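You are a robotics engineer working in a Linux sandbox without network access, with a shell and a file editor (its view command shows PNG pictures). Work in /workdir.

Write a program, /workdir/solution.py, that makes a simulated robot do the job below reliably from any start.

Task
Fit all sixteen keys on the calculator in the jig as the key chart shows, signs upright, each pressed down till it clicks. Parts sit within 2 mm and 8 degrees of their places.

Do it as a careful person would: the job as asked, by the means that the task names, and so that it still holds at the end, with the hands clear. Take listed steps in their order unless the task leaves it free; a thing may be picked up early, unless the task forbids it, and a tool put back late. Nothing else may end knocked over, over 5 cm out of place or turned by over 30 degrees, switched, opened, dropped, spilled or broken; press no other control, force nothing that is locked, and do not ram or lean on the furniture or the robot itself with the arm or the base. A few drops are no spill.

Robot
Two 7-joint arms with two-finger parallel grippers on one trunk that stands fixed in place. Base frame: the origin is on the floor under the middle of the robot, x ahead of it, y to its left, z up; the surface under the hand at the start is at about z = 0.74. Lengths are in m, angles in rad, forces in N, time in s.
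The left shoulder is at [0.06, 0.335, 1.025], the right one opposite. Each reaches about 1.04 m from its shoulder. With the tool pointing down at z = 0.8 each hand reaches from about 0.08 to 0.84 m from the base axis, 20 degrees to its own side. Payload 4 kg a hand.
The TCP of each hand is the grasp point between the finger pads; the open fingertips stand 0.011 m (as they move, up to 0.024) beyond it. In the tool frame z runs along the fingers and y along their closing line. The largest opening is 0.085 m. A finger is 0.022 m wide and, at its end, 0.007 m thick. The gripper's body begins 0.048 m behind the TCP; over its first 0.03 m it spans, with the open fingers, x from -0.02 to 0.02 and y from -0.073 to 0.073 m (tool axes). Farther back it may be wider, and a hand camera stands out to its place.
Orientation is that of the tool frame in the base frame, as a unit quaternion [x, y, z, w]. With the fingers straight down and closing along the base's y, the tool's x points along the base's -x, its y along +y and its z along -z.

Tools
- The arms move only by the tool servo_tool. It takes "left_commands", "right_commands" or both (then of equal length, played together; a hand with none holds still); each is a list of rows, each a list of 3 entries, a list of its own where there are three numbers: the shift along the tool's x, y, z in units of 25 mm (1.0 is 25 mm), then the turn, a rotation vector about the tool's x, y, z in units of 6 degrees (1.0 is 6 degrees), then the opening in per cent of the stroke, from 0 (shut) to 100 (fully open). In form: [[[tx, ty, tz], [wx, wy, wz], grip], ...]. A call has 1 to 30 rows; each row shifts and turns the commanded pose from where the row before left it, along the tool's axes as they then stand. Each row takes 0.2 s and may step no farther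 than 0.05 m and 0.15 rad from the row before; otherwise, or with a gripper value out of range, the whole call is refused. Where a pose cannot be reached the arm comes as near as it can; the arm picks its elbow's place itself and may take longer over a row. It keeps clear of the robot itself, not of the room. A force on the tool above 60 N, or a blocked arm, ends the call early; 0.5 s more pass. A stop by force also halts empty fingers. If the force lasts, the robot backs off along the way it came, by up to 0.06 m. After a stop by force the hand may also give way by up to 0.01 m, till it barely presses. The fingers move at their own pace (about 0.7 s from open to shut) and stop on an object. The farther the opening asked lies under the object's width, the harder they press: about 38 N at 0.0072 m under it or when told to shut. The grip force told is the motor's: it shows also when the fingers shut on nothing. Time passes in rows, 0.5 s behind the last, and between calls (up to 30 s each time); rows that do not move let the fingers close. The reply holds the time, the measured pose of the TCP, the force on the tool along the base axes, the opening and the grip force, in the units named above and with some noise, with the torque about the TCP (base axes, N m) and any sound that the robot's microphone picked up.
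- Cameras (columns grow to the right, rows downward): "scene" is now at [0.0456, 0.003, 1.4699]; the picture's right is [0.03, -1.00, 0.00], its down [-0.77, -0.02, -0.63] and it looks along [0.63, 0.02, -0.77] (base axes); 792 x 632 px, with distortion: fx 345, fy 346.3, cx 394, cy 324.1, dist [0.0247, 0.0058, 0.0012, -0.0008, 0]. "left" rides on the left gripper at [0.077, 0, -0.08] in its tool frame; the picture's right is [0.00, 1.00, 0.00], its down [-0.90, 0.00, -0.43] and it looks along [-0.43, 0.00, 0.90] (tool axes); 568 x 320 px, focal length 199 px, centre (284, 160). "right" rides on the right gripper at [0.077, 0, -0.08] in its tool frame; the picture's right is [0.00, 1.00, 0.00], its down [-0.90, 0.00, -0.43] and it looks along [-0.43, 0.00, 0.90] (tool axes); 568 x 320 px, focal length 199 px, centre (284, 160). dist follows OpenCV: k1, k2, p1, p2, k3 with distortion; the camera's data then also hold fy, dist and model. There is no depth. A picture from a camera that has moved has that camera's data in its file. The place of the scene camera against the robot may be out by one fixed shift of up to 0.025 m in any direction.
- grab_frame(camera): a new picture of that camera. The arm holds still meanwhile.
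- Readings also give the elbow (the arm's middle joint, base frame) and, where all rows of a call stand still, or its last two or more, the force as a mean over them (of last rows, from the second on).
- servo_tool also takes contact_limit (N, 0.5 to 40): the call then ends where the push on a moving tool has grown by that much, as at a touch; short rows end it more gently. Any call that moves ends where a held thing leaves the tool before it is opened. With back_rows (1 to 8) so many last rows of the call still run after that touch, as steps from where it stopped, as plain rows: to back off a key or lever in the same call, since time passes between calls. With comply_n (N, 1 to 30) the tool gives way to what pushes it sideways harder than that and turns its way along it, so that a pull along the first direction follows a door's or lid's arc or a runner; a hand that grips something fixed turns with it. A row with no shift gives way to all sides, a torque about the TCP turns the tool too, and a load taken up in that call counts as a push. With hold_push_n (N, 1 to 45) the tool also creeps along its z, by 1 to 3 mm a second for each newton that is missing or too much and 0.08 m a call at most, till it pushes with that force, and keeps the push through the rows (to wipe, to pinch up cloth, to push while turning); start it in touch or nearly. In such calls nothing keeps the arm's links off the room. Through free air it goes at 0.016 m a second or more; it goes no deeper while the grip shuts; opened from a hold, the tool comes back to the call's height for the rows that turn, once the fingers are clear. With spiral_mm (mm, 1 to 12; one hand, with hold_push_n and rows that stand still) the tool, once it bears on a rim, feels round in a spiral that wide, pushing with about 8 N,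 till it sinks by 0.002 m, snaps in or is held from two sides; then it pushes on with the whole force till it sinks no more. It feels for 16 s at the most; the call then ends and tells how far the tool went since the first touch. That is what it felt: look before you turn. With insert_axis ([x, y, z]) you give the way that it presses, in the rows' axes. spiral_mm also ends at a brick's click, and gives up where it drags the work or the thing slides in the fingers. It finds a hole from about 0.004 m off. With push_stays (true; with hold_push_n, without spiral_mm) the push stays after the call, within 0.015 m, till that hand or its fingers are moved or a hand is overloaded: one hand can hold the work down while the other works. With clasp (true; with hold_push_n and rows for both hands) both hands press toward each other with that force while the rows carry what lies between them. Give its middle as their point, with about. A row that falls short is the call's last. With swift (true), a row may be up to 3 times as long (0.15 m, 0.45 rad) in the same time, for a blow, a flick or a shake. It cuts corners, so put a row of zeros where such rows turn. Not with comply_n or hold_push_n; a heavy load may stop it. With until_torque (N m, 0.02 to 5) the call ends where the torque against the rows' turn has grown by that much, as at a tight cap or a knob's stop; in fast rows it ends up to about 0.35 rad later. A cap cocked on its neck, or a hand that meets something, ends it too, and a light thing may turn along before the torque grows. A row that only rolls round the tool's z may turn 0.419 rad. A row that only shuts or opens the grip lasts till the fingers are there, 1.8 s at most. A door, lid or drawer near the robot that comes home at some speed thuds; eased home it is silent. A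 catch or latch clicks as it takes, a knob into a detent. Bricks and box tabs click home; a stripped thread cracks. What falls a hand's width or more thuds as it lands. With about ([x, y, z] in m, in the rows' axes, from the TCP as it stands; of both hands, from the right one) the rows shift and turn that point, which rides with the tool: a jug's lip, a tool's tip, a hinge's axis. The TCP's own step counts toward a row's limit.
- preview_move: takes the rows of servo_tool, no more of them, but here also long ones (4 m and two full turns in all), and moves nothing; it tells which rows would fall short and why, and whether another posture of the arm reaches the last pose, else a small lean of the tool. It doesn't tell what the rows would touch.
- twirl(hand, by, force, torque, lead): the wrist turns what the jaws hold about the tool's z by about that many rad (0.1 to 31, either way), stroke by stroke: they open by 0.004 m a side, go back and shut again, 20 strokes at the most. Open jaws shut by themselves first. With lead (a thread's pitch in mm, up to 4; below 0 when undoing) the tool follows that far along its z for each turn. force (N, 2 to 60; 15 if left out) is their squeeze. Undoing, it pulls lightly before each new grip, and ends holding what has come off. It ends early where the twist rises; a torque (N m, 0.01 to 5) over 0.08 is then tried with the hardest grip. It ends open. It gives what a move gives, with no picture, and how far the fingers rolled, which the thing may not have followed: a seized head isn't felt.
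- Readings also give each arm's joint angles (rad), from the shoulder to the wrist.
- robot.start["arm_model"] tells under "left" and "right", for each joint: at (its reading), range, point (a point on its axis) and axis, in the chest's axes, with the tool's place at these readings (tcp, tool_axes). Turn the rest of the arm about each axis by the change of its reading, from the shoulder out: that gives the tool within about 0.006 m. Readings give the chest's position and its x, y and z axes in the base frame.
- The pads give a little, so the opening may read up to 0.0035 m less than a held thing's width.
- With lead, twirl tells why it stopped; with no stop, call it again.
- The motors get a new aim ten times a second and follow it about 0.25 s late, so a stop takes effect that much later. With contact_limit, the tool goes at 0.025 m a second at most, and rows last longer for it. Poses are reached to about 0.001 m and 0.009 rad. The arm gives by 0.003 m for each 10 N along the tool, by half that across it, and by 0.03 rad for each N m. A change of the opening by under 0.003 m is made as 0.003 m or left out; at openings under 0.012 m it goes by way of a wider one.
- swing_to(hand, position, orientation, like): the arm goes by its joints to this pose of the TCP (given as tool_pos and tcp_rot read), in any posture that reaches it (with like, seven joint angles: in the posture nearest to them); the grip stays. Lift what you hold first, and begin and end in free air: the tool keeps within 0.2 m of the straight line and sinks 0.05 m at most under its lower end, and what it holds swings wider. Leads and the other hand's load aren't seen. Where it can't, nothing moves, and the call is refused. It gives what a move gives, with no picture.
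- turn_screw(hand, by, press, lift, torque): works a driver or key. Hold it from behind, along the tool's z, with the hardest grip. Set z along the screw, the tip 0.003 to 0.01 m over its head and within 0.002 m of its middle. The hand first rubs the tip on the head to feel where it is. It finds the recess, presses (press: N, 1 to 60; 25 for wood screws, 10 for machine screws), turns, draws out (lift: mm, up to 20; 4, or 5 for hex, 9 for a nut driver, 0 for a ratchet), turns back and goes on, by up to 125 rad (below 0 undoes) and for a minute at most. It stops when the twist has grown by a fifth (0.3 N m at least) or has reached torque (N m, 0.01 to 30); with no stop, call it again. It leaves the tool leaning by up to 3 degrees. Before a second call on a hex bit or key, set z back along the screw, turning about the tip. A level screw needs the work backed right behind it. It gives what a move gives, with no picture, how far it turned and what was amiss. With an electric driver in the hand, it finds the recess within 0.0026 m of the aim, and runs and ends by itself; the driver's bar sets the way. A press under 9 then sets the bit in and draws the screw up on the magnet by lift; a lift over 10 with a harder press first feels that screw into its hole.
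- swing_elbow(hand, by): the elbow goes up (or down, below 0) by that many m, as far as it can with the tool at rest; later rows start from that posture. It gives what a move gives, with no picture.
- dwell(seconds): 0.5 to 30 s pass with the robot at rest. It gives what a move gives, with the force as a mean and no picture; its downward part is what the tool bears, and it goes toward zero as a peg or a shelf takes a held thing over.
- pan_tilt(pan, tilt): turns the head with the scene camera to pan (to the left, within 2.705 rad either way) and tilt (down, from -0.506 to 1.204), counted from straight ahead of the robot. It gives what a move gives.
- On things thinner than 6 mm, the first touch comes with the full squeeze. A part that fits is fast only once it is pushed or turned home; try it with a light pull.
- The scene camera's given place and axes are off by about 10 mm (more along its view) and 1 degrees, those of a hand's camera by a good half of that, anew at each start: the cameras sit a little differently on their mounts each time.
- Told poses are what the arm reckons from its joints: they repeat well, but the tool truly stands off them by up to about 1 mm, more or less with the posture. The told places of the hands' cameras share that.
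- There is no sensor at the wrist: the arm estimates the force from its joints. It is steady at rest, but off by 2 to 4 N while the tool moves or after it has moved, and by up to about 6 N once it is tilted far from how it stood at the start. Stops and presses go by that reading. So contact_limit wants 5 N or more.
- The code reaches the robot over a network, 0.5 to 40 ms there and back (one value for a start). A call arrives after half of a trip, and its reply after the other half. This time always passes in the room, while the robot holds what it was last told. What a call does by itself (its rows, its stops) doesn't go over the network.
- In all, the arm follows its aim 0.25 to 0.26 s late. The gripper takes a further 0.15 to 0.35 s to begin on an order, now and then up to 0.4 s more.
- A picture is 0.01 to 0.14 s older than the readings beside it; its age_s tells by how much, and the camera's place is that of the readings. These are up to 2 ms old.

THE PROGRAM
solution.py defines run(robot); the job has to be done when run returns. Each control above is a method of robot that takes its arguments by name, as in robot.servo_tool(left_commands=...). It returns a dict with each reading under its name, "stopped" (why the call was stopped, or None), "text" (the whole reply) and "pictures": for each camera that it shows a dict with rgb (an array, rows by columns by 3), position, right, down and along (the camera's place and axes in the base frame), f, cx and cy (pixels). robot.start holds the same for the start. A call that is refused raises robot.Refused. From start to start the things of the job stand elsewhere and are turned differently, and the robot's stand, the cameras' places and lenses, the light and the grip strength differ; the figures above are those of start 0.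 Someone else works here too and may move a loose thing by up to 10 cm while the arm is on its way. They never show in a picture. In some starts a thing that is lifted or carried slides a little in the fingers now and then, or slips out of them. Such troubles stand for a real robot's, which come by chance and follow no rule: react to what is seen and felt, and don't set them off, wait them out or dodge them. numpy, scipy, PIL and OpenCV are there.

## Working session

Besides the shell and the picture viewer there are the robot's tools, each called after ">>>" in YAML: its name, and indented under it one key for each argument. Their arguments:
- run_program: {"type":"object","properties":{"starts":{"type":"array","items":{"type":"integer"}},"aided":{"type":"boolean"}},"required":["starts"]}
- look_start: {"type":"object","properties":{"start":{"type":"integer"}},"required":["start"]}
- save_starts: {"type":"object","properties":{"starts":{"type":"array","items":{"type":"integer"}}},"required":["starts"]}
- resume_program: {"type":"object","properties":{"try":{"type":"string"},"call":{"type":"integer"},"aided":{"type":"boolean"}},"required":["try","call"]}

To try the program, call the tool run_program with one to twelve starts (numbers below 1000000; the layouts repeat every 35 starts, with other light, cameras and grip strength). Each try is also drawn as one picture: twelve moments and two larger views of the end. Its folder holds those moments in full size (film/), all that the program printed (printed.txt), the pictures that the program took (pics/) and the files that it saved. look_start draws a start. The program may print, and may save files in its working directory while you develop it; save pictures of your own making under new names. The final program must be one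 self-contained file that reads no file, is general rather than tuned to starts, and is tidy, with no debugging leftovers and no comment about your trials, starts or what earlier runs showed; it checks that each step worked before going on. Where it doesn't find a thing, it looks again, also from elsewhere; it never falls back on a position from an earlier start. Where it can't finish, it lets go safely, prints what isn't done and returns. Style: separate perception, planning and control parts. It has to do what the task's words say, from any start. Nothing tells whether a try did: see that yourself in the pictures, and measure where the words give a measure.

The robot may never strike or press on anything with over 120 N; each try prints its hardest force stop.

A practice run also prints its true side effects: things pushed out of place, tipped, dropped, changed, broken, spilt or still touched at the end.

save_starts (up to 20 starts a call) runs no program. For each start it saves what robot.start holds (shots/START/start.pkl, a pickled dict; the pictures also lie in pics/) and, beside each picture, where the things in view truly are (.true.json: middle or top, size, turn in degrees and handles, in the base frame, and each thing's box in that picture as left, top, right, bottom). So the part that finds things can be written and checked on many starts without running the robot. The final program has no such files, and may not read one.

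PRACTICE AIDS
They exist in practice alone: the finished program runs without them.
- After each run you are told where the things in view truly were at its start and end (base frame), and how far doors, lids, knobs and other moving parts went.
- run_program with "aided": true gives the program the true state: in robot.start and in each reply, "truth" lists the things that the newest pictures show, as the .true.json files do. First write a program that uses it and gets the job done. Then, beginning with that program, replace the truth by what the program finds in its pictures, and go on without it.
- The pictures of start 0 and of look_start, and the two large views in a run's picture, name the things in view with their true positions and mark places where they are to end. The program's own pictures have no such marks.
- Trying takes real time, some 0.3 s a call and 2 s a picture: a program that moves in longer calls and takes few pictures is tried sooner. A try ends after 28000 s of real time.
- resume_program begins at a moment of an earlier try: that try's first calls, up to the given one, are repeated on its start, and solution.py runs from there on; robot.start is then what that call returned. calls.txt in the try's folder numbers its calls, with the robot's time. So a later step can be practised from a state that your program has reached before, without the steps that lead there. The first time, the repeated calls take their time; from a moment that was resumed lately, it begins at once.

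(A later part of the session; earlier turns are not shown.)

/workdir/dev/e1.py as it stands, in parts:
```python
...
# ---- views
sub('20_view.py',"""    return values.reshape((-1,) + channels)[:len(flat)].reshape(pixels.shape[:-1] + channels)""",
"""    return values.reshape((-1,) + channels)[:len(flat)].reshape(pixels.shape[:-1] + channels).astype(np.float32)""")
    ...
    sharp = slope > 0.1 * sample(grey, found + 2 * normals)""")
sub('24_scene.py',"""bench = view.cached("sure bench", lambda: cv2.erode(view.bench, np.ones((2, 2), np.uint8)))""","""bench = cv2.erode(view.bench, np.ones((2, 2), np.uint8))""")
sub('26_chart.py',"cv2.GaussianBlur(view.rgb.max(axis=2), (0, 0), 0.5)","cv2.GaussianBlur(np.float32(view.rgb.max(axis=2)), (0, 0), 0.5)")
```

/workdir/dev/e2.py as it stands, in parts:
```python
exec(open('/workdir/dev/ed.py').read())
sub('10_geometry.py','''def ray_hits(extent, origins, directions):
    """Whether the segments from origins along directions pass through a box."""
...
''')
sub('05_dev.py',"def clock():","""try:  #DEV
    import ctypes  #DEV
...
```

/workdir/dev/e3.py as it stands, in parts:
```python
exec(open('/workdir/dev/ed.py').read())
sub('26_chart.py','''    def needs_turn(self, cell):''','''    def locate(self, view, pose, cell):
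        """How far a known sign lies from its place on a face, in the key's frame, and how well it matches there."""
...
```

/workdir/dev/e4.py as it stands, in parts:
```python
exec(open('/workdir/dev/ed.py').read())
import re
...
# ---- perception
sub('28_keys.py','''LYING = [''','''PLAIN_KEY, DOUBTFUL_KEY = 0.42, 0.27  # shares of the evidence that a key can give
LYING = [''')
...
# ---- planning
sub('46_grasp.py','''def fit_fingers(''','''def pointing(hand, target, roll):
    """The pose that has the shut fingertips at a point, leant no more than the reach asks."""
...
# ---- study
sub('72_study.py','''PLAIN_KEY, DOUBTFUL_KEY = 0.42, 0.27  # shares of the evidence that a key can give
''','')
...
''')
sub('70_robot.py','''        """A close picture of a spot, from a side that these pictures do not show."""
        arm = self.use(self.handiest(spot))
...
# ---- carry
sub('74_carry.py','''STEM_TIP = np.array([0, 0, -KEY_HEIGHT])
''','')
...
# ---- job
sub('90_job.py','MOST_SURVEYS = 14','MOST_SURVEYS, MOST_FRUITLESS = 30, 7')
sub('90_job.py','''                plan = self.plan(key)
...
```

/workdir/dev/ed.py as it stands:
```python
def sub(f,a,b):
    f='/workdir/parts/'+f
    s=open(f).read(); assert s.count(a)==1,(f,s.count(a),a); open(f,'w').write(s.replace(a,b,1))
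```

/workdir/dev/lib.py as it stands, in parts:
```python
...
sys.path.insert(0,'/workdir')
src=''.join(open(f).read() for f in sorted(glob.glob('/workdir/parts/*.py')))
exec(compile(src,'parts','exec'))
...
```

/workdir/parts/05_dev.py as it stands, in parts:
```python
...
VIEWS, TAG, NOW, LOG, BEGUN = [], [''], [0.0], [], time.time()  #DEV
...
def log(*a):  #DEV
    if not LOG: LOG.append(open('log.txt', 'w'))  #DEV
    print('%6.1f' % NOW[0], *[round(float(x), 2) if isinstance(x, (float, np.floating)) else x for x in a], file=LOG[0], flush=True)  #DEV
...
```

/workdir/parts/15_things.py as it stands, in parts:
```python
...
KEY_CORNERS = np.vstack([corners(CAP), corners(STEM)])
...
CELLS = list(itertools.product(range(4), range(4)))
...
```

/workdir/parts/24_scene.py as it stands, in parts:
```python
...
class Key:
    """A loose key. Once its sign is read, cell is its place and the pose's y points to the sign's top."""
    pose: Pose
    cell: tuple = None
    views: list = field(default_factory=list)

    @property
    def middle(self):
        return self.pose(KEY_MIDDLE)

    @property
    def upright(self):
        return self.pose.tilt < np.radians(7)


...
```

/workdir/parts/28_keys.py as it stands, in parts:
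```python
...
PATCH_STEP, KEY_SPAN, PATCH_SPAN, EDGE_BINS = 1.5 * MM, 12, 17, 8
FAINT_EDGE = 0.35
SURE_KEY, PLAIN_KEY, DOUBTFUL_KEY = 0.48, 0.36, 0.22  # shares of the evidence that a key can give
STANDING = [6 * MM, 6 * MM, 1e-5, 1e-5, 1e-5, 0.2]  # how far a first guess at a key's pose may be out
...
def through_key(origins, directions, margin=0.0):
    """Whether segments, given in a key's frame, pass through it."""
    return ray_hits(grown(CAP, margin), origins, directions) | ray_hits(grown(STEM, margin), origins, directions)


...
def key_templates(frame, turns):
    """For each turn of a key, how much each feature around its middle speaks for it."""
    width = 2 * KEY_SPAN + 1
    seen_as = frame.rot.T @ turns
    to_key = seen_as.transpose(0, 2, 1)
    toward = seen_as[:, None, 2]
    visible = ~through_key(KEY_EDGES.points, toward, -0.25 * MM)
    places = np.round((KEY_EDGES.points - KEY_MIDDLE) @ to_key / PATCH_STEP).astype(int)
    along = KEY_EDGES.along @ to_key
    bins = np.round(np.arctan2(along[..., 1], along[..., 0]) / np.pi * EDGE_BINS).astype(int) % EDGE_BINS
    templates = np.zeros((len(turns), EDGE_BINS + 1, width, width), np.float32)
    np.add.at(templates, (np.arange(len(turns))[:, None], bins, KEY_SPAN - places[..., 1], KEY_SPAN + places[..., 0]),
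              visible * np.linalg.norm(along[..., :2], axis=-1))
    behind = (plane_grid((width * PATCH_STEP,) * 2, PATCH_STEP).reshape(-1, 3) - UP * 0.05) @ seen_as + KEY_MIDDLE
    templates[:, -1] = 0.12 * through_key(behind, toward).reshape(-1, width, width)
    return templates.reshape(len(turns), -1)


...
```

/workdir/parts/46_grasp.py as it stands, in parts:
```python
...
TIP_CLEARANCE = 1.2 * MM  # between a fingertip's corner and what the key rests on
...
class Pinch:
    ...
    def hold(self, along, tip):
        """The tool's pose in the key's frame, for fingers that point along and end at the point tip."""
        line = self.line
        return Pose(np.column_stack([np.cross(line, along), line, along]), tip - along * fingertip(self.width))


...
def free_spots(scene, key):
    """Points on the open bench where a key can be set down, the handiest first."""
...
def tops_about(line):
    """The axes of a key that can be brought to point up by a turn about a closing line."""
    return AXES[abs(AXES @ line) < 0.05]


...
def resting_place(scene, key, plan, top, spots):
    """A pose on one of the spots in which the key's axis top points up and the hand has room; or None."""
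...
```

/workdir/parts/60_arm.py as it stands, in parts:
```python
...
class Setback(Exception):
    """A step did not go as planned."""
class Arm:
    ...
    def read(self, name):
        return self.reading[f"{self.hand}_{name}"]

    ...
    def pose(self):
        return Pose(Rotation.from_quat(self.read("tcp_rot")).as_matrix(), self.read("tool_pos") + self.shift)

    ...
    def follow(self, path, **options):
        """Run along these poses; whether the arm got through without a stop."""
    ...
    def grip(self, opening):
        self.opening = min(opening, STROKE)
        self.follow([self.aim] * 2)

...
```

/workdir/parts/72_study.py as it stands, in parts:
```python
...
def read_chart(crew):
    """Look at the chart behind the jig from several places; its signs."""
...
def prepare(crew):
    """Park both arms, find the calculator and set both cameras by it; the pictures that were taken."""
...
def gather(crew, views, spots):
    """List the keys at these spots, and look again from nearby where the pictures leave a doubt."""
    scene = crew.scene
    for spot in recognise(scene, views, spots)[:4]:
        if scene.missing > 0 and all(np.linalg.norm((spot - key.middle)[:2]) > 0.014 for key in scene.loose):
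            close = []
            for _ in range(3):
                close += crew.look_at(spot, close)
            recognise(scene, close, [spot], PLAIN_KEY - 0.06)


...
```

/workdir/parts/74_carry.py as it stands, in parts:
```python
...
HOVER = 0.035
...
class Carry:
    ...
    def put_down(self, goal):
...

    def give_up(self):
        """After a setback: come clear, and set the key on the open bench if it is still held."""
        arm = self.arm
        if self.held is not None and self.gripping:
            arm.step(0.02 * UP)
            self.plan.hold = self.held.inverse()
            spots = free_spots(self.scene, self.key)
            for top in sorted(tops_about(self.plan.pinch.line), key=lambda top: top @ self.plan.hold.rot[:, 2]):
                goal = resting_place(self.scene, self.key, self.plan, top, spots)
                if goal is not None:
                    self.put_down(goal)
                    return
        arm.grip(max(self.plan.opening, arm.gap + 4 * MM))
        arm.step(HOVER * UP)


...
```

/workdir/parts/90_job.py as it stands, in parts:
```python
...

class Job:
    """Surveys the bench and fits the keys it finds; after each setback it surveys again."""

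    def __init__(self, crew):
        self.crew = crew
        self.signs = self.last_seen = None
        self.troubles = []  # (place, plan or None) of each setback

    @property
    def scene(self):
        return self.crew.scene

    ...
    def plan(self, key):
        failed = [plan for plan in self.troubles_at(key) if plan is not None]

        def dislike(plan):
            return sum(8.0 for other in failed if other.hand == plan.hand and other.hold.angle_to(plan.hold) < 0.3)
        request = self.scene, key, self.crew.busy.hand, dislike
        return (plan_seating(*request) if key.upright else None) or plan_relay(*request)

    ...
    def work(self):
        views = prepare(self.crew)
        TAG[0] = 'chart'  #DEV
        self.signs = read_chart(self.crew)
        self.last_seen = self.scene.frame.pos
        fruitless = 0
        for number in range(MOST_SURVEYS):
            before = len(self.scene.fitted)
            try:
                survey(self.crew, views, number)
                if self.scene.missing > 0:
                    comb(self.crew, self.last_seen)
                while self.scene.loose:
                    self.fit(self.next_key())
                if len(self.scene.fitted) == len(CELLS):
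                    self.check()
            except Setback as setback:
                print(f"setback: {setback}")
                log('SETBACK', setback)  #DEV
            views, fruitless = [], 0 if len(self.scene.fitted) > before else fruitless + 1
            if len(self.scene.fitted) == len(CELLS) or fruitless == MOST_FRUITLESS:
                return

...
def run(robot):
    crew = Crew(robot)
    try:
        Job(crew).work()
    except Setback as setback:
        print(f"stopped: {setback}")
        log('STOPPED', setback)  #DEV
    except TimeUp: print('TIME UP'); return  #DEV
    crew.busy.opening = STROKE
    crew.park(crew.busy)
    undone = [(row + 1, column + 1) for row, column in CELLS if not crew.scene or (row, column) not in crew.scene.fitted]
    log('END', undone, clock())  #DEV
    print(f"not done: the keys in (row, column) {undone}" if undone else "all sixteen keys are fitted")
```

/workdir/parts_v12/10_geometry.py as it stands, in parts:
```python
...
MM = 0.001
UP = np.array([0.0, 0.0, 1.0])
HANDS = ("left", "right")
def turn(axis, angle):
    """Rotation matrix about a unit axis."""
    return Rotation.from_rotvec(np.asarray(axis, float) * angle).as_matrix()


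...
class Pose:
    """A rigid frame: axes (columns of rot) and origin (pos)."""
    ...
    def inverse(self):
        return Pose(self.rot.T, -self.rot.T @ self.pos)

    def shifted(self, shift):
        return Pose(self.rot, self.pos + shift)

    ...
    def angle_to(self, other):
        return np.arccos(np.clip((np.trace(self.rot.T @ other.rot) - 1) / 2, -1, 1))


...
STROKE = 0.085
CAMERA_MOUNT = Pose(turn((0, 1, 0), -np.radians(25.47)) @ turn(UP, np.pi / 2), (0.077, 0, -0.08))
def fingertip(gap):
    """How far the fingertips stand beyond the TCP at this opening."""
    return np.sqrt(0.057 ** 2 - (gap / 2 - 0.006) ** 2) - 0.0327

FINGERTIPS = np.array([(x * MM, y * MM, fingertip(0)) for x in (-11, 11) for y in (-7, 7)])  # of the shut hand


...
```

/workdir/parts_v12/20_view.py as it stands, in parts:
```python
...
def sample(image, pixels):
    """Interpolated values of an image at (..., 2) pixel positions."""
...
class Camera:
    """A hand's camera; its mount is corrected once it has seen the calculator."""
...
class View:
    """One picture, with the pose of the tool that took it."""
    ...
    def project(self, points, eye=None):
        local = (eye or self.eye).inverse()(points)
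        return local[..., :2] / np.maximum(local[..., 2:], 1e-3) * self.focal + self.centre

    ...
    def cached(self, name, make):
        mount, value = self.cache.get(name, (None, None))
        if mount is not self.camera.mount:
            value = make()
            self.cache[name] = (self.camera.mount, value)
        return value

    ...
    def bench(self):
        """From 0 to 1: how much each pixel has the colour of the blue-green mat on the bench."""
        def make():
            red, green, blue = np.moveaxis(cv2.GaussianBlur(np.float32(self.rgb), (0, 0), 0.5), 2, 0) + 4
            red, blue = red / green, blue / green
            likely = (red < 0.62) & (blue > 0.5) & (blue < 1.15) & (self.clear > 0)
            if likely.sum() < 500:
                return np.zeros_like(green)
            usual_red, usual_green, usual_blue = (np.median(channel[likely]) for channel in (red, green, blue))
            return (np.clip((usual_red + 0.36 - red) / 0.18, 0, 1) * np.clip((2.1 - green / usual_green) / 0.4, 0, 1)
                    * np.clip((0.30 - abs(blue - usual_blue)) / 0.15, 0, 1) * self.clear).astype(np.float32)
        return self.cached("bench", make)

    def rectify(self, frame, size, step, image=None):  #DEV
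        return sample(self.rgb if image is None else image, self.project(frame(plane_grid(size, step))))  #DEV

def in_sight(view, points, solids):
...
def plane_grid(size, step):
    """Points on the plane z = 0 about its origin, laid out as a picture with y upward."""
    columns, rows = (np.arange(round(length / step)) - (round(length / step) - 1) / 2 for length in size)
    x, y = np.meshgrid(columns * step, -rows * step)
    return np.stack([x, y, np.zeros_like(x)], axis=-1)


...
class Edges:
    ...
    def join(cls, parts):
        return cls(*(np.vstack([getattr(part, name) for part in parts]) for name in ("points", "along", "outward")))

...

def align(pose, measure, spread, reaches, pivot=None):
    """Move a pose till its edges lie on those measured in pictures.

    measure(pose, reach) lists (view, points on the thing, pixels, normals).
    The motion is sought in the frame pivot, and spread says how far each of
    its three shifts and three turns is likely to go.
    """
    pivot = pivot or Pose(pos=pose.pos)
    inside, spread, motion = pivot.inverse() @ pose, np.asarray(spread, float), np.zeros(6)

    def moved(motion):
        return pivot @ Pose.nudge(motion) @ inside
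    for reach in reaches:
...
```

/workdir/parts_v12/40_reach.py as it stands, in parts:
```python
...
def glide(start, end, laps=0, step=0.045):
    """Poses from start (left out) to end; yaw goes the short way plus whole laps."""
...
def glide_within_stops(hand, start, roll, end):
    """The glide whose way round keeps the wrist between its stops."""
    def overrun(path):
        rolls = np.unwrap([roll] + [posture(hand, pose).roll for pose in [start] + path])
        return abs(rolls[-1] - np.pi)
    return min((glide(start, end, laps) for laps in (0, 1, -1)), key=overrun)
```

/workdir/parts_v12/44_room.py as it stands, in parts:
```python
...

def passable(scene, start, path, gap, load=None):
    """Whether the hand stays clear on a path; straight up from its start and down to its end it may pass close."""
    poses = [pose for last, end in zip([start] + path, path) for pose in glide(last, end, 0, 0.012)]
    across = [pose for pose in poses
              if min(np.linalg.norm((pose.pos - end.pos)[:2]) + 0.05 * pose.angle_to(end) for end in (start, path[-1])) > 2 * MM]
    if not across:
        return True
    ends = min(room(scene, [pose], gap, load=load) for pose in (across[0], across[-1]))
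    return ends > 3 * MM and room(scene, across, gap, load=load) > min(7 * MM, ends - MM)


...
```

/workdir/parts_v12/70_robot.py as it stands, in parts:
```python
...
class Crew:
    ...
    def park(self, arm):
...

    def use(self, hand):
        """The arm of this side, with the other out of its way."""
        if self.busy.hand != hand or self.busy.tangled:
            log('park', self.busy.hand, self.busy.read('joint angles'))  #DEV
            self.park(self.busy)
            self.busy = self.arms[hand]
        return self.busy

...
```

```bash
cd /workdir && cat > dev/t17.py <<'EOF'
exec(open('/workdir/dev/lib.py').read())
rows=[]
for d in sorted(glob.glob('shots/*'),key=lambda d:int(d.split('/')[1])):
    S=pickle.load(open(d+'/start.pkl','rb'))
    for h in HANDS:
        p=S['pictures'][h]
        axes=np.array([p['right'],p['down'],p['along']]).T
        tool=Pose(axes,p['position'])@CAMERA_MOUNT.inverse()
        v=View(Camera(h),p,tool,0.085)
        red,green,blue=np.moveaxis(cv2.GaussianBlur(np.float32(v.rgb),(0,0),0.5),2,0)+4
        red,blue=red/green,blue/green
        likely=(red<0.62)&(blue>0.5)&(blue<1.15)&(v.clear>0)
        m=v.bench>0.5
        lap=cv2.Laplacian(v.grey,cv2.CV_32F)
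        inner=cv2.erode(m.astype(np.uint8),np.ones((7,7),np.uint8))>0
        edge=np.percentile(np.hypot(*np.gradient(np.log(v.grey+10))),99.5)
        rows.append((int(d.split('/')[1]),h=='left',likely.mean(),np.median(red[likely]),np.median(green[likely]),np.median(blue[likely]),m.mean(),np.median(abs(lap[inner])),(v.rgb.min(axis=2)>250).mean(),edge,p['f']))
R=np.array(rows)
names='start left likely red green blue bench noise burnt edge f'.split()
for k in range(2,len(names)):
    o=np.argsort(R[:,k])
    print(names[k],np.percentile(R[:,k],[0,5,50,95,100]).round(3),'low',R[o[:4],0].astype(int),'high',R[o[-4:],0].astype(int))
EOF
python3 dev/t17.py
```

```text
likely [0.36 0.48 0.56 0.63 0.66] low [1008    5 1014   30] high [1019   18    7   10]
red [0.38 0.41 0.45 0.47 0.49] low [71035    26 71032 71040] high [   13 71021 71039  1005]
green [ 65.02  75.22  91.33 112.93 154.13] low [  27    3 1013 1001] high [71021    34    11  1005]
blue [0.81 0.84 0.89 0.94 1.  ] low [ 1005    17 71023    17] high [71040    29    29 71035]
bench [0.37 0.48 0.56 0.63 0.65] low [1008    5 1014   30] high [   4 1019    7   10]
noise [1.33 1.33 2.33 4.33 4.67] low [71033    30 71022    17] high [ 1005    27 71028     7]
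burnt [0.   0.   0.   0.01 0.05] low [0 0 1 1] high [  34   28   11 1005]
edge [0.43 0.5  0.74 1.03 1.18] low [1015   34   10 1005] high [  20   15 1012    2]
f [199.1 199.1 199.1 199.1 199.1] low [0 0 1 1] high [71039 71039 71040 71040]
```

```bash
cd /workdir && cp -r parts parts_v13 && cat dev/ed.py && cat parts/*.py | grep -v '#DEV' > /tmp/final.py && awk 'length>120 {print FILENAME": "FNR": "$0}' /tmp/final.py; python3 -m pyflakes /tmp/final.py 2>&1 | head; python3 -m pycodestyle --version 2>&1 | head -1; python3 - <<'EOF'
import ast,re
src=open('/tmp/final.py').read()
t=ast.parse(src)
names=set()
for n in ast.walk(t):
    if isinstance(n,(ast.FunctionDef,ast.ClassDef)): names.add(n.name)
    if isinstance(n,ast.Name) and isinstance(n.ctx,ast.Store): names.add(n.id)
    if isinstance(n,ast.arg): names.add(n.arg)
    if isinstance(n,ast.Attribute) and isinstance(n.ctx,ast.Store): names.add(n.attr)
for n in sorted(names):
    if len(re.findall(r'\b'+re.escape(n)+r'\b',src))<2: print('unused',n)
# locals unused
for f in ast.walk(t):
    if isinstance(f,ast.FunctionDef):
        st={n.id for n in ast.walk(f) if isinstance(n,ast.Name) and isinstance(n.ctx,ast.Store)}|{a.arg for a in f.args.args}
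        ld={n.id for n in ast.walk(f) if isinstance(n,ast.Name) and isinstance(n.ctx,ast.Load)}
        u=st-ld-{'_','self','cls'}
        if u: print(f.name,u)
EOF
```

```text
def sub(f,a,b):
    f='/workdir/parts/'+f
    s=open(f).read(); assert s.count(a)==1,(f,s.count(a),a); open(f,'w').write(s.replace(a,b,1))
/tmp/final.py: 763:         outlines, nesting = cv2.findContours((brightest > level).astype(np.uint8), cv2.RETR_CCOMP, cv2.CHAIN_APPROX_NONE)
/tmp/final.py: 862:         scores = cv2.resize(cv2.matchTemplate(face, sign, cv2.TM_CCOEFF_NORMED), None, fx=3, fy=3, interpolation=cv2.INTER_CUBIC)
/tmp/final.py: 1016:     across, along = (np.linalg.norm(sample(view.tone, pixels + 0.8 * way) - sample(view.tone, pixels - 0.8 * way), axis=1)
/tmp/final.py: 1024:     on, near, around = (seen & through_key(eye, 2 * (pose.inverse()(points) - eye), margin * MM) for margin in (0, 2, 7))
/tmp/final.py: 1027:     return (lengths * sharp).sum() + 0.12 * filled, lengths.sum() * (1 - FAINT_EDGE) + 0.12 * (on & (strange != 0)).sum()
/tmp/final.py: 1087:             if scene.missing > 0 and len(near) > 1 and all(np.linalg.norm((spot - key.middle)[:2]) > 0.014 for key in scene.loose):
/tmp/final.py: 1261:             leg = glide_within_stops(hand, last, roll, pose) if last.angle_to(pose) > 0.03 else glide(last, pose, 0, step)
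/tmp/final.py: 1271:               if min(np.linalg.norm((pose.pos - end.pos)[:2]) + 0.05 * pose.angle_to(end) for end in (start, path[-1])) > 2 * MM]
/tmp/final.py: 1495:     clear = np.all([tips @ top + (ends @ top).min() > (KEY_CORNERS @ top).min() + TIP_CLEARANCE for top in tops], axis=0)
/tmp/final.py: 1729:         """A list of one close picture of a spot, from a side that these pictures do not show; empty if none can be had."""
/tmp/final.py: 2075:             arm.follow([arm.aim.shifted(turn(UP, angle)[:, 0] * radius) for angle in np.arange(11) * np.pi / 5] + [arm.aim])
/tmp/final.py: 2204:     undone = [(row + 1, column + 1) for row, column in CELLS if not crew.scene or (row, column) not in crew.scene.fitted]
python3.13: No module named pyflakes
python3.13: No module named pycodestyle
unused __call__
unused __getitem__
unused __matmul__
unused run
```

```bash
cd /workdir && cat > /tmp/e.py <<'EOF'
exec(open('/workdir/dev/ed.py').read())
sub('26_chart.py','''        outlines, nesting = cv2.findContours((brightest > level).astype(np.uint8), cv2.RETR_CCOMP, cv2.CHAIN_APPROX_NONE)
''','''        outlines, nesting = cv2.findContours(np.uint8(brightest > level), cv2.RETR_CCOMP, cv2.CHAIN_APPROX_NONE)
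''')
sub('26_chart.py','''        scores = cv2.resize(cv2.matchTemplate(face, sign, cv2.TM_CCOEFF_NORMED), None, fx=3, fy=3, interpolation=cv2.INTER_CUBIC)
''','''        scores = cv2.matchTemplate(face, sign, cv2.TM_CCOEFF_NORMED)
        scores = cv2.resize(scores, None, fx=3, fy=3, interpolation=cv2.INTER_CUBIC)
''')
sub('28_keys.py','''    across, along = (np.linalg.norm(sample(view.tone, pixels + 0.8 * way) - sample(view.tone, pixels - 0.8 * way), axis=1)
                     for way in (normals, normals[:, ::-1] * (1, -1)))
''','''    across, along = (np.linalg.norm(sample(view.tone, pixels + step) - sample(view.tone, pixels - step), axis=1)
                     for step in (0.8 * normals, 0.8 * normals[:, ::-1] * (1, -1)))
''')
sub('28_keys.py','''    on, near, around = (seen & through_key(eye, 2 * (pose.inverse()(points) - eye), margin * MM) for margin in (0, 2, 7))
''','''    rays = 2 * (pose.inverse()(points) - eye)
    on, near, around = (seen & through_key(eye, rays, margin * MM) for margin in (0, 2, 7))
''')
sub('28_keys.py','''    return (lengths * sharp).sum() + 0.12 * filled, lengths.sum() * (1 - FAINT_EDGE) + 0.12 * (on & (strange != 0)).sum()
''','''    return ((lengths * sharp).sum() + AREA_WEIGHT * filled,
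            lengths.sum() * (1 - FAINT_EDGE) + AREA_WEIGHT * (on & (strange != 0)).sum())
''')
sub('28_keys.py','''    templates[:, -1] = 0.12 * through_key''','''    templates[:, -1] = AREA_WEIGHT * through_key''')
sub('28_keys.py','''FAINT_EDGE = 0.35
''','''FAINT_EDGE = 0.35  # an edge that is less sharp than this speaks against a key
AREA_WEIGHT = 0.12  # the evidence of a cell within a key's outline, against that of a point on its edges
''')
sub('28_keys.py','''            if scene.missing > 0 and len(near) > 1 and all(np.linalg.norm((spot - key.middle)[:2]) > 0.014 for key in scene.loose):
''','''            if len(near) > 1 and scene.may_hide_key(spot):
''')
sub('72_study.py','''        if scene.missing > 0 and all(np.linalg.norm((spot - key.middle)[:2]) > 0.014 for key in scene.loose):
''','''        if scene.may_hide_key(spot):
''')
sub('24_scene.py','''    @property
    def fixtures(self):
''','''    def may_hide_key(self, spot):
        """Whether a key is still missing, and none of those that were found lies at this spot."""
        return self.missing > 0 and all(np.linalg.norm((spot - key.middle)[:2]) > 0.014 for key in self.loose)

    @property
    def fixtures(self):
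''')
sub('44_room.py','''            leg = glide_within_stops(hand, last, roll, pose) if last.angle_to(pose) > 0.03 else glide(last, pose, 0, step)
''','''            turning = last.angle_to(pose) > 0.03
            leg = glide_within_stops(hand, last, roll, pose) if turning else glide(last, pose, 0, step)
''')
sub('44_room.py','''    across = [pose for pose in poses
              if min(np.linalg.norm((pose.pos - end.pos)[:2]) + 0.05 * pose.angle_to(end) for end in (start, path[-1])) > 2 * MM]
''','''    across = [pose for pose in poses if not plumb_with(pose, start) and not plumb_with(pose, path[-1])]
''')
sub('44_room.py','''def passable(''','''def plumb_with(pose, other):
    """Whether one pose lies straight above or below the other."""
    return np.linalg.norm((pose.pos - other.pos)[:2]) + 0.05 * pose.angle_to(other) <= 2 * MM


def passable(''')
sub('46_grasp.py','''    clear = np.all([tips @ top + (ends @ top).min() > (KEY_CORNERS @ top).min() + TIP_CLEARANCE for top in tops], axis=0)
''','''    heights = [tips @ top + (ends @ top).min() - (KEY_CORNERS @ top).min() for top in tops]
    clear = np.min(heights, axis=0) > TIP_CLEARANCE
''')
sub('70_robot.py','''"""A list of one close picture of a spot, from a side that these pictures do not show; empty if none can be had."""''',
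 '''"""One close picture of a spot from a side that these do not show, as a list; empty if none can be had."""''')
sub('74_carry.py','''            arm.follow([arm.aim.shifted(turn(UP, angle)[:, 0] * radius) for angle in np.arange(11) * np.pi / 5] + [arm.aim])
''','''            circle = [arm.aim.shifted(turn(UP, angle)[:, 0] * radius) for angle in np.arange(11) * np.pi / 5]
            arm.follow(circle + [arm.aim])
''')
sub('74_carry.py','''    def give_up(self):
        """After a setback: come clear, and set the key on the open bench if it is still held."""
        arm = self.arm
        if self.held is not None and self.gripping:
            arm.step(0.02 * UP)
            self.plan.hold = self.held.inverse()
            spots = free_spots(self.scene, self.key)
            for top in sorted(tops_about(self.plan.pinch.line), key=lambda top: top @ self.plan.hold.rot[:, 2]):
                goal = resting_place(self.scene, self.key, self.plan, top, spots)
                if goal is not None:
                    self.put_down(goal)
                    return
        arm.grip(max(self.plan.opening, arm.gap + 4 * MM))
        arm.step(HOVER * UP)
''','''    def set_aside(self):
        """Set the held key on the open bench, with the side up that the hand can give it most easily."""
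        self.arm.step(0.02 * UP)
        self.plan.hold = self.held.inverse()
        spots = free_spots(self.scene, self.key)
        for top in sorted(tops_about(self.plan.pinch.line), key=lambda top: top @ self.plan.hold.rot[:, 2]):
            goal = resting_place(self.scene, self.key, self.plan, top, spots)
            if goal is not None:
                self.put_down(goal)
                return
        raise Setback("there is no room to set a key down")

    def give_up(self):
        """After a setback: set down a key that is still held, at worst right below the hand, and come clear."""
        arm = self.arm
        if self.held is not None and self.gripping:
            try:
                self.set_aside()
                return
            except Setback:
                if self.gripping:
                    arm.step(UP * (self.scene.bench - arm.aim.pos[2]), 4 * MM, contact_limit=6)
        arm.grip(max(self.plan.opening, arm.gap + 4 * MM))
        arm.step(HOVER * UP)
''')
sub('90_job.py','''        views = prepare(self.crew)
        TAG[0] = 'chart'  #DEV
        self.signs = read_chart(self.crew)
''','''        views = twice_at_most(prepare, self.crew)
        TAG[0] = 'chart'  #DEV
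        self.signs = twice_at_most(read_chart, self.crew)
''')
sub('90_job.py','''class Job:''','''def twice_at_most(step, crew):
    """Do a step, and do it over after a setback."""
    try:
        return step(crew)
    except Setback as setback:
        print(f"setback: {setback}")
        log('SETBACK', setback)  #DEV
        return step(crew)


class Job:''')
sub('90_job.py','''    crew.busy.opening = STROKE
    crew.park(crew.busy)
    undone = [(row + 1, column + 1) for row, column in CELLS if not crew.scene or (row, column) not in crew.scene.fitted]
''','''    crew.withdraw()
    fitted = crew.scene.fitted if crew.scene else {}
    undone = [(row + 1, column + 1) for row, column in CELLS if (row, column) not in fitted]
''')
sub('70_robot.py','''    def use(self, hand):''','''    def withdraw(self):
        """Open the busy hand and park it, or else lift it clear."""
        self.busy.opening = STROKE
        try:
            self.park(self.busy)
        except Setback:
            self.busy.step(0.05 * UP, contact_limit=10)

    def use(self, hand):''')
# blank lines
sub('10_geometry.py','''- 0.0327

FINGERTIPS''','''- 0.0327


FINGERTIPS''')
sub('20_view.py','''        return self.cached("bench", make)

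    def rectify(self, frame, size, step, image=None):  #DEV
        return sample(self.rgb if image is None else image, self.project(frame(plane_grid(size, step))))  #DEV
''','''        return self.cached("bench", make)
    def rectify(self, frame, size, step, image=None):  #DEV
        return sample(self.rgb if image is None else image, self.project(frame(plane_grid(size, step))))  #DEV

''')
sub('20_view.py','''


def align(''','''

def align(''') if '\n\n\n\ndef align(' in open('/workdir/parts/20_view.py').read() else None
# every part: two blank lines before, none after
import glob
for f in sorted(glob.glob('/workdir/parts/*.py')):
    s=open(f).read().strip('\n')+'\n'
    if not f.endswith(('00_head.py','05_dev.py')): s='\n\n'+s
    open(f,'w').write(s)
EOF
python3 /tmp/e.py && cat > dev/lint.py <<'EOF'
import re,sys,glob
src=''.join(l for f in sorted(glob.glob('/workdir/parts/*.py')) for l in open(f) if '#DEV' not in l)
open('/tmp/final.py','w').write(src)
L=src.split('\n')
for n,l in enumerate(L):
    if len(l)>120: print('long',n+1,l)
    if l!=l.rstrip(): print('space',n+1)
    b=0
    while n-b-1>=0 and L[n-b-1]=='': b+=1
    if l and b>2: print('blank',n+1,l)
    if re.match(r'(def|class|@)',l) and not L[n-1].startswith('@') and b!=2 and not L[n-2].startswith('# ='): print('sep',n+1,l)
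    if l and not l.startswith((' ','def','class','@')) and b==1 and L[n-2].startswith(' '): print('after',n+1,l)
print(len(L),'lines')
EOF
python3 dev/lint.py; dev/build.sh; for d in runs/01[456]_start*; do python3 - $d <<'EOF'
import sys
L=open(sys.argv[1]+'/log.txt').read().split('\n')
out=[]
for n,l in enumerate(L):
    if 'FITTED' in l and 'snap' not in L[n-1]: out.append(L[n-1])
if out: print(sys.argv[1],out)
EOF
done; grep -h "heard" runs/01[56]_start*/log.txt | awk '{$1="";print}' | sort | uniq -c
```

```text
2250 lines
    256  heard snap
```

>>> run_program:
  starts: [1005,1015,71035,71023,34,11,27,1013]

```text
start 1005: the program ran to its end; ended at 577 s after 547 calls; force stops 0; side effects: none; picture: runs/019_start1005/film.png
truly, at the start (base frame, m): seven key middle [0.379, 0.003, 0.75], turned 90.0 degrees; eight key middle [0.713, 0.035, 0.75], turned 12.0 degrees; nine key middle [0.627, 0.036, 0.756], turned 165.0 degrees; divide key middle [0.598, -0.317, 0.75], turned 51.0 degrees; four key middle [0.713, 0.125, 0.75], turned -102.0 degrees; five key middle [0.716, -0.056, 0.75], turned -132.0 degrees; six key middle [0.481, -0.149, 0.75], turned 47.0 degrees; times key middle [0.401, -0.086, 0.75], turned -15.0 degrees; one key middle [0.44, -0.021, 0.75], turned 49.0 degrees; two key middle [0.575, 0.042, 0.75], turned 48.0 degrees; three key middle [0.6, 0.243, 0.75], turned -18.0 degrees; minus key middle [0.703, -0.183, 0.75], turned 33.0 degrees; clear key middle [0.403, -0.161, 0.75], turned -122.0 degrees; zero key middle [0.347, 0.069, 0.75], turned -50.0 degrees; equals key middle [0.602, 0.285, 0.75], turned 164.0 degrees; plus key middle [0.504, -0.316, 0.75], turned -103.0 degrees
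truly, at the end (base frame, m): seven key middle [0.581, -0.01, 0.766], turned -90.0 degrees; eight key middle [0.581, -0.037, 0.766], turned -90.0 degrees; nine key middle [0.581, -0.064, 0.766], turned -90.0 degrees; divide key middle [0.581, -0.091, 0.766], turned -90.0 degrees; four key middle [0.559, -0.01, 0.766], turned -90.0 degrees; five key middle [0.559, -0.037, 0.766], turned -89.0 degrees; six key middle [0.559, -0.064, 0.766], turned -90.0 degrees; times key middle [0.559, -0.091, 0.766], turned 90.0 degrees; one key middle [0.537, -0.01, 0.766], turned -90.0 degrees; two key middle [0.537, -0.037, 0.766], turned -90.0 degrees; three key middle [0.537, -0.064, 0.766], turned -90.0 degrees; minus key middle [0.537, -0.091, 0.766], turned -90.0 degrees; clear key middle [0.515, -0.01, 0.766], turned -90.0 degrees; zero key middle [0.515, -0.037, 0.766], turned 90.0 degrees; equals key middle [0.515, -0.064, 0.766], turned -90.0 degrees; plus key middle [0.515, -0.091, 0.766], turned 90.0 degrees
all sixteen keys are fitted

start 1015: the program ran to its end; ended at 1526 s after 1091 calls; force stops 0; side effects: none; picture: runs/019_start1015/film.png
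truly, at the start (base frame, m): seven key middle [0.501, 0.161, 0.75], turned -142.0 degrees; eight key middle [0.701, 0.321, 0.75], turned -94.0 degrees; nine key middle [0.774, 0.091, 0.75], turned -24.0 degrees; divide key middle [0.576, -0.246, 0.75], turned -23.0 degrees; four key middle [0.779, 0.313, 0.75], turned 0.0 degrees; five key middle [0.883, -0.168, 0.75], turned -64.0 degrees; six key middle [0.678, -0.224, 0.75], turned -177.0 degrees; times key middle [0.491, -0.041, 0.75], turned -3.0 degrees; one key middle [0.525, 0.074, 0.75], turned -163.0 degrees; two key middle [0.658, 0.314, 0.75], turned 129.0 degrees; three key middle [0.532, 0.115, 0.75], turned -119.0 degrees; minus key middle [0.645, -0.051, 0.75], turned 133.0 degrees; clear key middle [0.495, -0.103, 0.75], turned -96.0 degrees; zero key middle [0.779, 0.151, 0.75], turned 35.0 degrees; equals key middle [0.508, 0.222, 0.75], turned -130.0 degrees; plus key middle [0.464, 0.025, 0.75], turned 137.0 degrees
truly, at the end (base frame, m): seven key middle [0.681, 0.091, 0.766], turned -90.0 degrees; eight key middle [0.681, 0.064, 0.766], turned -89.0 degrees; nine key middle [0.681, 0.037, 0.766], turned -90.0 degrees; divide key middle [0.681, 0.01, 0.766], turned 90.0 degrees; four key middle [0.659, 0.091, 0.766], turned -90.0 degrees; five key middle [0.659, 0.064, 0.766], turned -89.0 degrees; six key middle [0.659, 0.037, 0.766], turned -90.0 degrees; times key middle [0.659, 0.01, 0.766], turned -90.0 degrees; one key middle [0.637, 0.091, 0.766], turned -90.0 degrees; two key middle [0.637, 0.064, 0.766], turned -92.0 degrees; three key middle [0.637, 0.037, 0.766], turned -90.0 degrees; minus key middle [0.637, 0.01, 0.766], turned -90.0 degrees; clear key middle [0.615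, 0.091, 0.766], turned -90.0 degrees; zero key middle [0.615, 0.064, 0.766], turned -90.0 degrees; equals key middle [0.615, 0.037, 0.766], turned 89.0 degrees; plus key middle [0.615, 0.01, 0.766], turned -90.0 degrees
setback: a key has slid in the fingers
TIME UP

start 71035: the program ran to its end; ended at 1157 s after 897 calls; force stops 0; side effects: none; picture: runs/019_start71035/film.png
truly, at the start (base frame, m): seven key middle [0.474, 0.164, 0.75], turned -112.0 degrees; eight key middle [0.511, 0.1, 0.75], turned 102.0 degrees; nine key middle [0.732, 0.237, 0.751], turned 4.0 degrees; divide key middle [0.592, -0.175, 0.75], turned -7.0 degrees; four key middle [0.576, 0.386, 0.75], turned 133.0 degrees; five key middle [0.677, -0.188, 0.75], turned 14.0 degrees; six key middle [0.498, -0.019, 0.75], turned 101.0 degrees; times key middle [0.582, -0.234, 0.75], turned 14.0 degrees; one key middle [0.748, -0.014, 0.75], turned 29.0 degrees; two key middle [0.434, 0.29, 0.75], turned -147.0 degrees; three key middle [0.736, 0.117, 0.75], turned -99.0 degrees; minus key middle [0.818, -0.175, 0.75], turned 24.0 degrees; clear key middle [0.734, -0.074, 0.75], turned 134.0 degrees; zero key middle [0.664, 0.371, 0.75], turned 40.0 degrees; equals key middle [0.447, 0.218, 0.75], turned 12.0 degrees; plus key middle [0.601, -0.05, 0.755], turned -93.0 degrees
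truly, at the end (base frame, m): seven key middle [0.631, 0.14, 0.766], turned -90.0 degrees; eight key middle [0.631, 0.113, 0.766], turned -90.0 degrees; nine key middle [0.631, 0.086, 0.766], turned -90.0 degrees; divide key middle [0.631, 0.06, 0.766], turned 90.0 degrees; four key middle [0.609, 0.14, 0.766], turned -90.0 degrees; five key middle [0.609, 0.114, 0.766], turned -90.0 degrees; six key middle [0.609, 0.086, 0.766], turned -89.0 degrees; times key middle [0.61, 0.06, 0.766], turned -93.0 degrees; one key middle [0.587, 0.141, 0.766], turned -90.0 degrees; two key middle [0.587, 0.113, 0.766], turned -93.0 degrees; three key middle [0.587, 0.086, 0.766], turned -90.0 degrees; minus key middle [0.587, 0.06, 0.766], turned -90.0 degrees; clear key middle [0.565, 0.141, 0.766], turned -89.0 degrees; zero key middle [0.565, 0.114, 0.766], turned -90.0 degrees; equals key middle [0.565, 0.087, 0.766], turned -90.0 degrees; plus key middle [0.565, 0.06, 0.766], turned 90.0 degrees
setback: no readable key at [ 0.6  -0.05  0.76]
setback: no readable key at [ 0.6  -0.05  0.76]
all sixteen keys are fitted

start 71023: the program ran to its end; ended at 636 s after 556 calls; force stops 0; side effects: none; picture: runs/019_start71023/film.png
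truly, at the start (base frame, m): seven key middle [0.69, 0.2, 0.75], turned -91.0 degrees; eight key middle [0.388, 0.228, 0.75], turned 178.0 degrees; nine key middle [0.672, 0.386, 0.75], turned -60.0 degrees; divide key middle [0.689, 0.003, 0.75], turned -92.0 degrees; four key middle [0.579, 0.383, 0.75], turned 167.0 degrees; five key middle [0.69, 0.117, 0.75], turned 37.0 degrees; six key middle [0.435, 0.086, 0.75], turned 35.0 degrees; times key middle [0.576, -0.181, 0.75], turned -89.0 degrees; one key middle [0.396, -0.028, 0.75], turned 64.0 degrees; two key middle [0.35, 0.283, 0.75], turned 78.0 degrees; three key middle [0.682, 0.162, 0.75], turned 177.0 degrees; minus key middle [0.568, 0.002, 0.75], turned 114.0 degrees; clear key middle [0.684, -0.165, 0.75], turned 63.0 degrees; zero key middle [0.521, 0.363, 0.75], turned -156.0 degrees; equals key middle [0.448, 0.2, 0.75], turned 143.0 degrees; plus key middle [0.695, 0.075, 0.75], turned -18.0 degrees
truly, at the end (base frame, m): seven key middle [0.581, 0.141, 0.766], turned -90.0 degrees; eight key middle [0.581, 0.114, 0.766], turned -90.0 degrees; nine key middle [0.581, 0.087, 0.766], turned -90.0 degrees; divide key middle [0.581, 0.06, 0.766], turned 90.0 degrees; four key middle [0.559, 0.141, 0.766], turned -90.0 degrees; five key middle [0.559, 0.114, 0.766], turned -90.0 degrees; six key middle [0.559, 0.087, 0.766], turned -90.0 degrees; times key middle [0.559, 0.06, 0.766], turned 90.0 degrees; one key middle [0.537, 0.141, 0.766], turned -89.0 degrees; two key middle [0.537, 0.114, 0.766], turned -90.0 degrees; three key middle [0.537, 0.087, 0.766], turned -90.0 degrees; minus key middle [0.537, 0.06, 0.766], turned -90.0 degrees; clear key middle [0.515, 0.141, 0.766],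 turned -90.0 degrees; zero key middle [0.515, 0.114, 0.766], turned 90.0 degrees; equals key middle [0.515, 0.087, 0.766], turned -90.0 degrees; plus key middle [0.515, 0.06, 0.766], turned 89.0 degrees
all sixteen keys are fitted

start 34: the program ran to its end; ended at 648 s after 602 calls; force stops 0; side effects: none; picture: runs/019_start34/film.png
truly, at the start (base frame, m): seven key middle [0.489, 0.109, 0.75], turned 119.0 degrees; eight key middle [0.668, 0.383, 0.75], turned 93.0 degrees; nine key middle [0.719, 0.203, 0.75], turned 105.0 degrees; divide key middle [0.489, -0.061, 0.75], turned -129.0 degrees; four key middle [0.456, 0.294, 0.75], turned -117.0 degrees; five key middle [0.531, -0.001, 0.75], turned -27.0 degrees; six key middle [0.745, 0.003, 0.75], turned -12.0 degrees; times key middle [0.504, -0.174, 0.75], turned 78.0 degrees; one key middle [0.513, 0.161, 0.75], turned -67.0 degrees; two key middle [0.791, 0.259, 0.75], turned -54.0 degrees; three key middle [0.553, 0.176, 0.75], turned 4.0 degrees; minus key middle [0.532, 0.096, 0.75], turned 63.0 degrees; clear key middle [0.553, -0.134, 0.75], turned 95.0 degrees; zero key middle [0.792, 0.16, 0.75], turned 26.0 degrees; equals key middle [0.766, 0.359, 0.75], turned 104.0 degrees; plus key middle [0.464, 0.193, 0.75], turned 7.0 degrees
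truly, at the end (base frame, m): seven key middle [0.681, 0.14, 0.766], turned -90.0 degrees; eight key middle [0.681, 0.113, 0.766], turned -90.0 degrees; nine key middle [0.681, 0.086, 0.766], turned -90.0 degrees; divide key middle [0.681, 0.059, 0.766], turned 91.0 degrees; four key middle [0.659, 0.14, 0.766], turned -90.0 degrees; five key middle [0.659, 0.113, 0.766], turned -93.0 degrees; six key middle [0.659, 0.086, 0.766], turned -90.0 degrees; times key middle [0.659, 0.059, 0.766], turned -87.0 degrees; one key middle [0.637, 0.14, 0.766], turned -91.0 degrees; two key middle [0.638, 0.113, 0.766], turned -92.0 degrees; three key middle [0.637, 0.086, 0.766], turned -88.0 degrees; minus key middle [0.637, 0.059, 0.766], turned -89.0 degrees; clear key middle [0.615, 0.14, 0.766], turned -90.0 degrees; zero key middle [0.615, 0.113, 0.766], turned -90.0 degrees; equals key middle [0.615, 0.086, 0.766], turned -90.0 degrees; plus key middle [0.615, 0.059, 0.766], turned -90.0 degrees
setback: a key has slid in the fingers
all sixteen keys are fitted

start 11: the program ran to its end; ended at 795 s after 668 calls; force stops 0; side effects: none; picture: runs/019_start11/film.png
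truly, at the start (base frame, m): seven key middle [0.78, 0.266, 0.75], turned -176.0 degrees; eight key middle [0.696, 0.208, 0.751], turned 64.0 degrees; nine key middle [0.522, 0.274, 0.75], turned 30.0 degrees; divide key middle [0.552, -0.09, 0.75], turned -105.0 degrees; four key middle [0.504, 0.228, 0.75], turned 130.0 degrees; five key middle [0.565, -0.156, 0.75], turned 53.0 degrees; six key middle [0.567, 0.069, 0.75], turned -54.0 degrees; times key middle [0.78, 0.19, 0.75], turned 3.0 degrees; one key middle [0.719, -0.001, 0.75], turned 137.0 degrees; two key middle [0.469, 0.135, 0.75], turned -89.0 degrees; three key middle [0.558, 0.332, 0.75], turned 110.0 degrees; minus key middle [0.656, 0.0, 0.75], turned 80.0 degrees; clear key middle [0.784, 0.031, 0.75], turned 145.0 degrees; zero key middle [0.501, 0.184, 0.75], turned -123.0 degrees; equals key middle [0.514, -0.019, 0.75], turned 67.0 degrees; plus key middle [0.519, 0.031, 0.75], turned 57.0 degrees
truly, at the end (base frame, m): seven key middle [0.681, 0.141, 0.766], turned -91.0 degrees; eight key middle [0.681, 0.113, 0.766], turned -90.0 degrees; nine key middle [0.681, 0.087, 0.766], turned -90.0 degrees; divide key middle [0.681, 0.06, 0.766], turned 89.0 degrees; four key middle [0.66, 0.141, 0.766], turned -89.0 degrees; five key middle [0.659, 0.114, 0.766], turned -90.0 degrees; six key middle [0.659, 0.087, 0.766], turned -90.0 degrees; times key middle [0.66, 0.06, 0.766], turned -90.0 degrees; one key middle [0.637, 0.141, 0.766], turned -89.0 degrees; two key middle [0.637, 0.114, 0.766], turned -90.0 degrees; three key middle [0.637, 0.087, 0.766], turned -90.0 degrees; minus key middle [0.637, 0.06, 0.766], turned 91.0 degrees; clear key middle [0.615, 0.141, 0.766],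 turned -92.0 degrees; zero key middle [0.615, 0.114, 0.766], turned 90.0 degrees; equals key middle [0.615, 0.087, 0.766], turned -89.0 degrees; plus key middle [0.615, 0.06, 0.766], turned -90.0 degrees
all sixteen keys are fitted

start 27: the program ran to its end; ended at 690 s after 602 calls; force stops 0; side effects: none; picture: runs/019_start27/film.png
truly, at the start (base frame, m): seven key middle [0.601, 0.317, 0.75], turned 24.0 degrees; eight key middle [0.422, 0.194, 0.75], turned -81.0 degrees; nine key middle [0.741, 0.263, 0.75], turned 127.0 degrees; divide key middle [0.425, -0.065, 0.75], turned -168.0 degrees; four key middle [0.623, 0.111, 0.748], turned -144.0 degrees; five key middle [0.581, -0.335, 0.75], turned -118.0 degrees; six key middle [0.576, -0.108, 0.75], turned 51.0 degrees; times key middle [0.46, 0.01, 0.75], turned 80.0 degrees; one key middle [0.42, -0.142, 0.75], turned 22.0 degrees; two key middle [0.374, 0.026, 0.75], turned -98.0 degrees; three key middle [0.539, 0.262, 0.75], turned 135.0 degrees; minus key middle [0.686, 0.056, 0.75], turned 94.0 degrees; clear key middle [0.41, 0.103, 0.75], turned -92.0 degrees; zero key middle [0.691, -0.133, 0.75], turned 174.0 degrees; equals key middle [0.452, 0.127, 0.75], turned -134.0 degrees; plus key middle [0.652, -0.272, 0.75], turned 129.0 degrees
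truly, at the end (base frame, m): seven key middle [0.581, 0.04, 0.766], turned -90.0 degrees; eight key middle [0.581, 0.013, 0.766], turned -90.0 degrees; nine key middle [0.582, -0.014, 0.766], turned -89.0 degrees; divide key middle [0.582, -0.041, 0.766], turned 90.0 degrees; four key middle [0.559, 0.04, 0.766], turned -90.0 degrees; five key middle [0.559, 0.013, 0.766], turned -90.0 degrees; six key middle [0.56, -0.014, 0.766], turned -90.0 degrees; times key middle [0.56, -0.041, 0.766], turned -90.0 degrees; one key middle [0.537, 0.04, 0.766], turned -90.0 degrees; two key middle [0.537, 0.013, 0.766], turned -90.0 degrees; three key middle [0.538, -0.014, 0.766], turned -90.0 degrees; minus key middle [0.538, -0.041, 0.766], turned -90.0 degrees; clear key middle [0.515, 0.04, 0.766], turned -90.0 degrees; zero key middle [0.515, 0.013, 0.766], turned 91.0 degrees; equals key middle [0.516, -0.014, 0.766], turned 90.0 degrees; plus key middle [0.516, -0.041, 0.766], turned -90.0 degrees
all sixteen keys are fitted

start 1013: the program ran to its end; ended at 619 s after 568 calls; force stops 0; side effects: none; picture: runs/019_start1013/film.png
truly, at the start (base frame, m): seven key middle [0.507, -0.065, 0.75], turned 174.0 degrees; eight key middle [0.566, 0.193, 0.75], turned 97.0 degrees; nine key middle [0.541, -0.111, 0.75], turned 5.0 degrees; divide key middle [0.607, -0.372, 0.75], turned 159.0 degrees; four key middle [0.75, 0.18, 0.75], turned -111.0 degrees; five key middle [0.487, -0.23, 0.75], turned 144.0 degrees; six key middle [0.664, -0.2, 0.75], turned 170.0 degrees; times key middle [0.426, -0.154, 0.75], turned -104.0 degrees; one key middle [0.791, -0.166, 0.75], turned 43.0 degrees; two key middle [0.552, -0.017, 0.75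], turned -121.0 degrees; three key middle [0.537, 0.108, 0.75], turned -101.0 degrees; minus key middle [0.656, -0.398, 0.75], turned 33.0 degrees; clear key middle [0.794, -0.011, 0.75], turned -40.0 degrees; zero key middle [0.466, 0.031, 0.75], turned -2.0 degrees; equals key middle [0.666, 0.174, 0.75], turned 130.0 degrees; plus key middle [0.499, -0.153, 0.75], turned 148.0 degrees
truly, at the end (base frame, m): seven key middle [0.682, -0.06, 0.766], turned -90.0 degrees; eight key middle [0.682, -0.087, 0.766], turned -90.0 degrees; nine key middle [0.682, -0.114, 0.766], turned -90.0 degrees; divide key middle [0.682, -0.14, 0.766], turned -90.0 degrees; four key middle [0.66, -0.06, 0.766], turned -90.0 degrees; five key middle [0.66, -0.086, 0.766], turned -90.0 degrees; six key middle [0.66, -0.114, 0.766], turned -90.0 degrees; times key middle [0.66, -0.141, 0.766], turned 91.0 degrees; one key middle [0.638, -0.06, 0.766], turned -90.0 degrees; two key middle [0.638, -0.087, 0.766], turned -90.0 degrees; three key middle [0.638, -0.114, 0.766], turned -91.0 degrees; minus key middle [0.638, -0.141, 0.766], turned -90.0 degrees; clear key middle [0.616, -0.06, 0.766], turned -90.0 degrees; zero key middle [0.616, -0.087, 0.766], turned -90.0 degrees; equals key middle [0.616, -0.114, 0.766], turned -90.0 degrees; plus key middle [0.616, -0.141, 0.766], turned -90.0 degrees
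all sixteen keys are fitted
```

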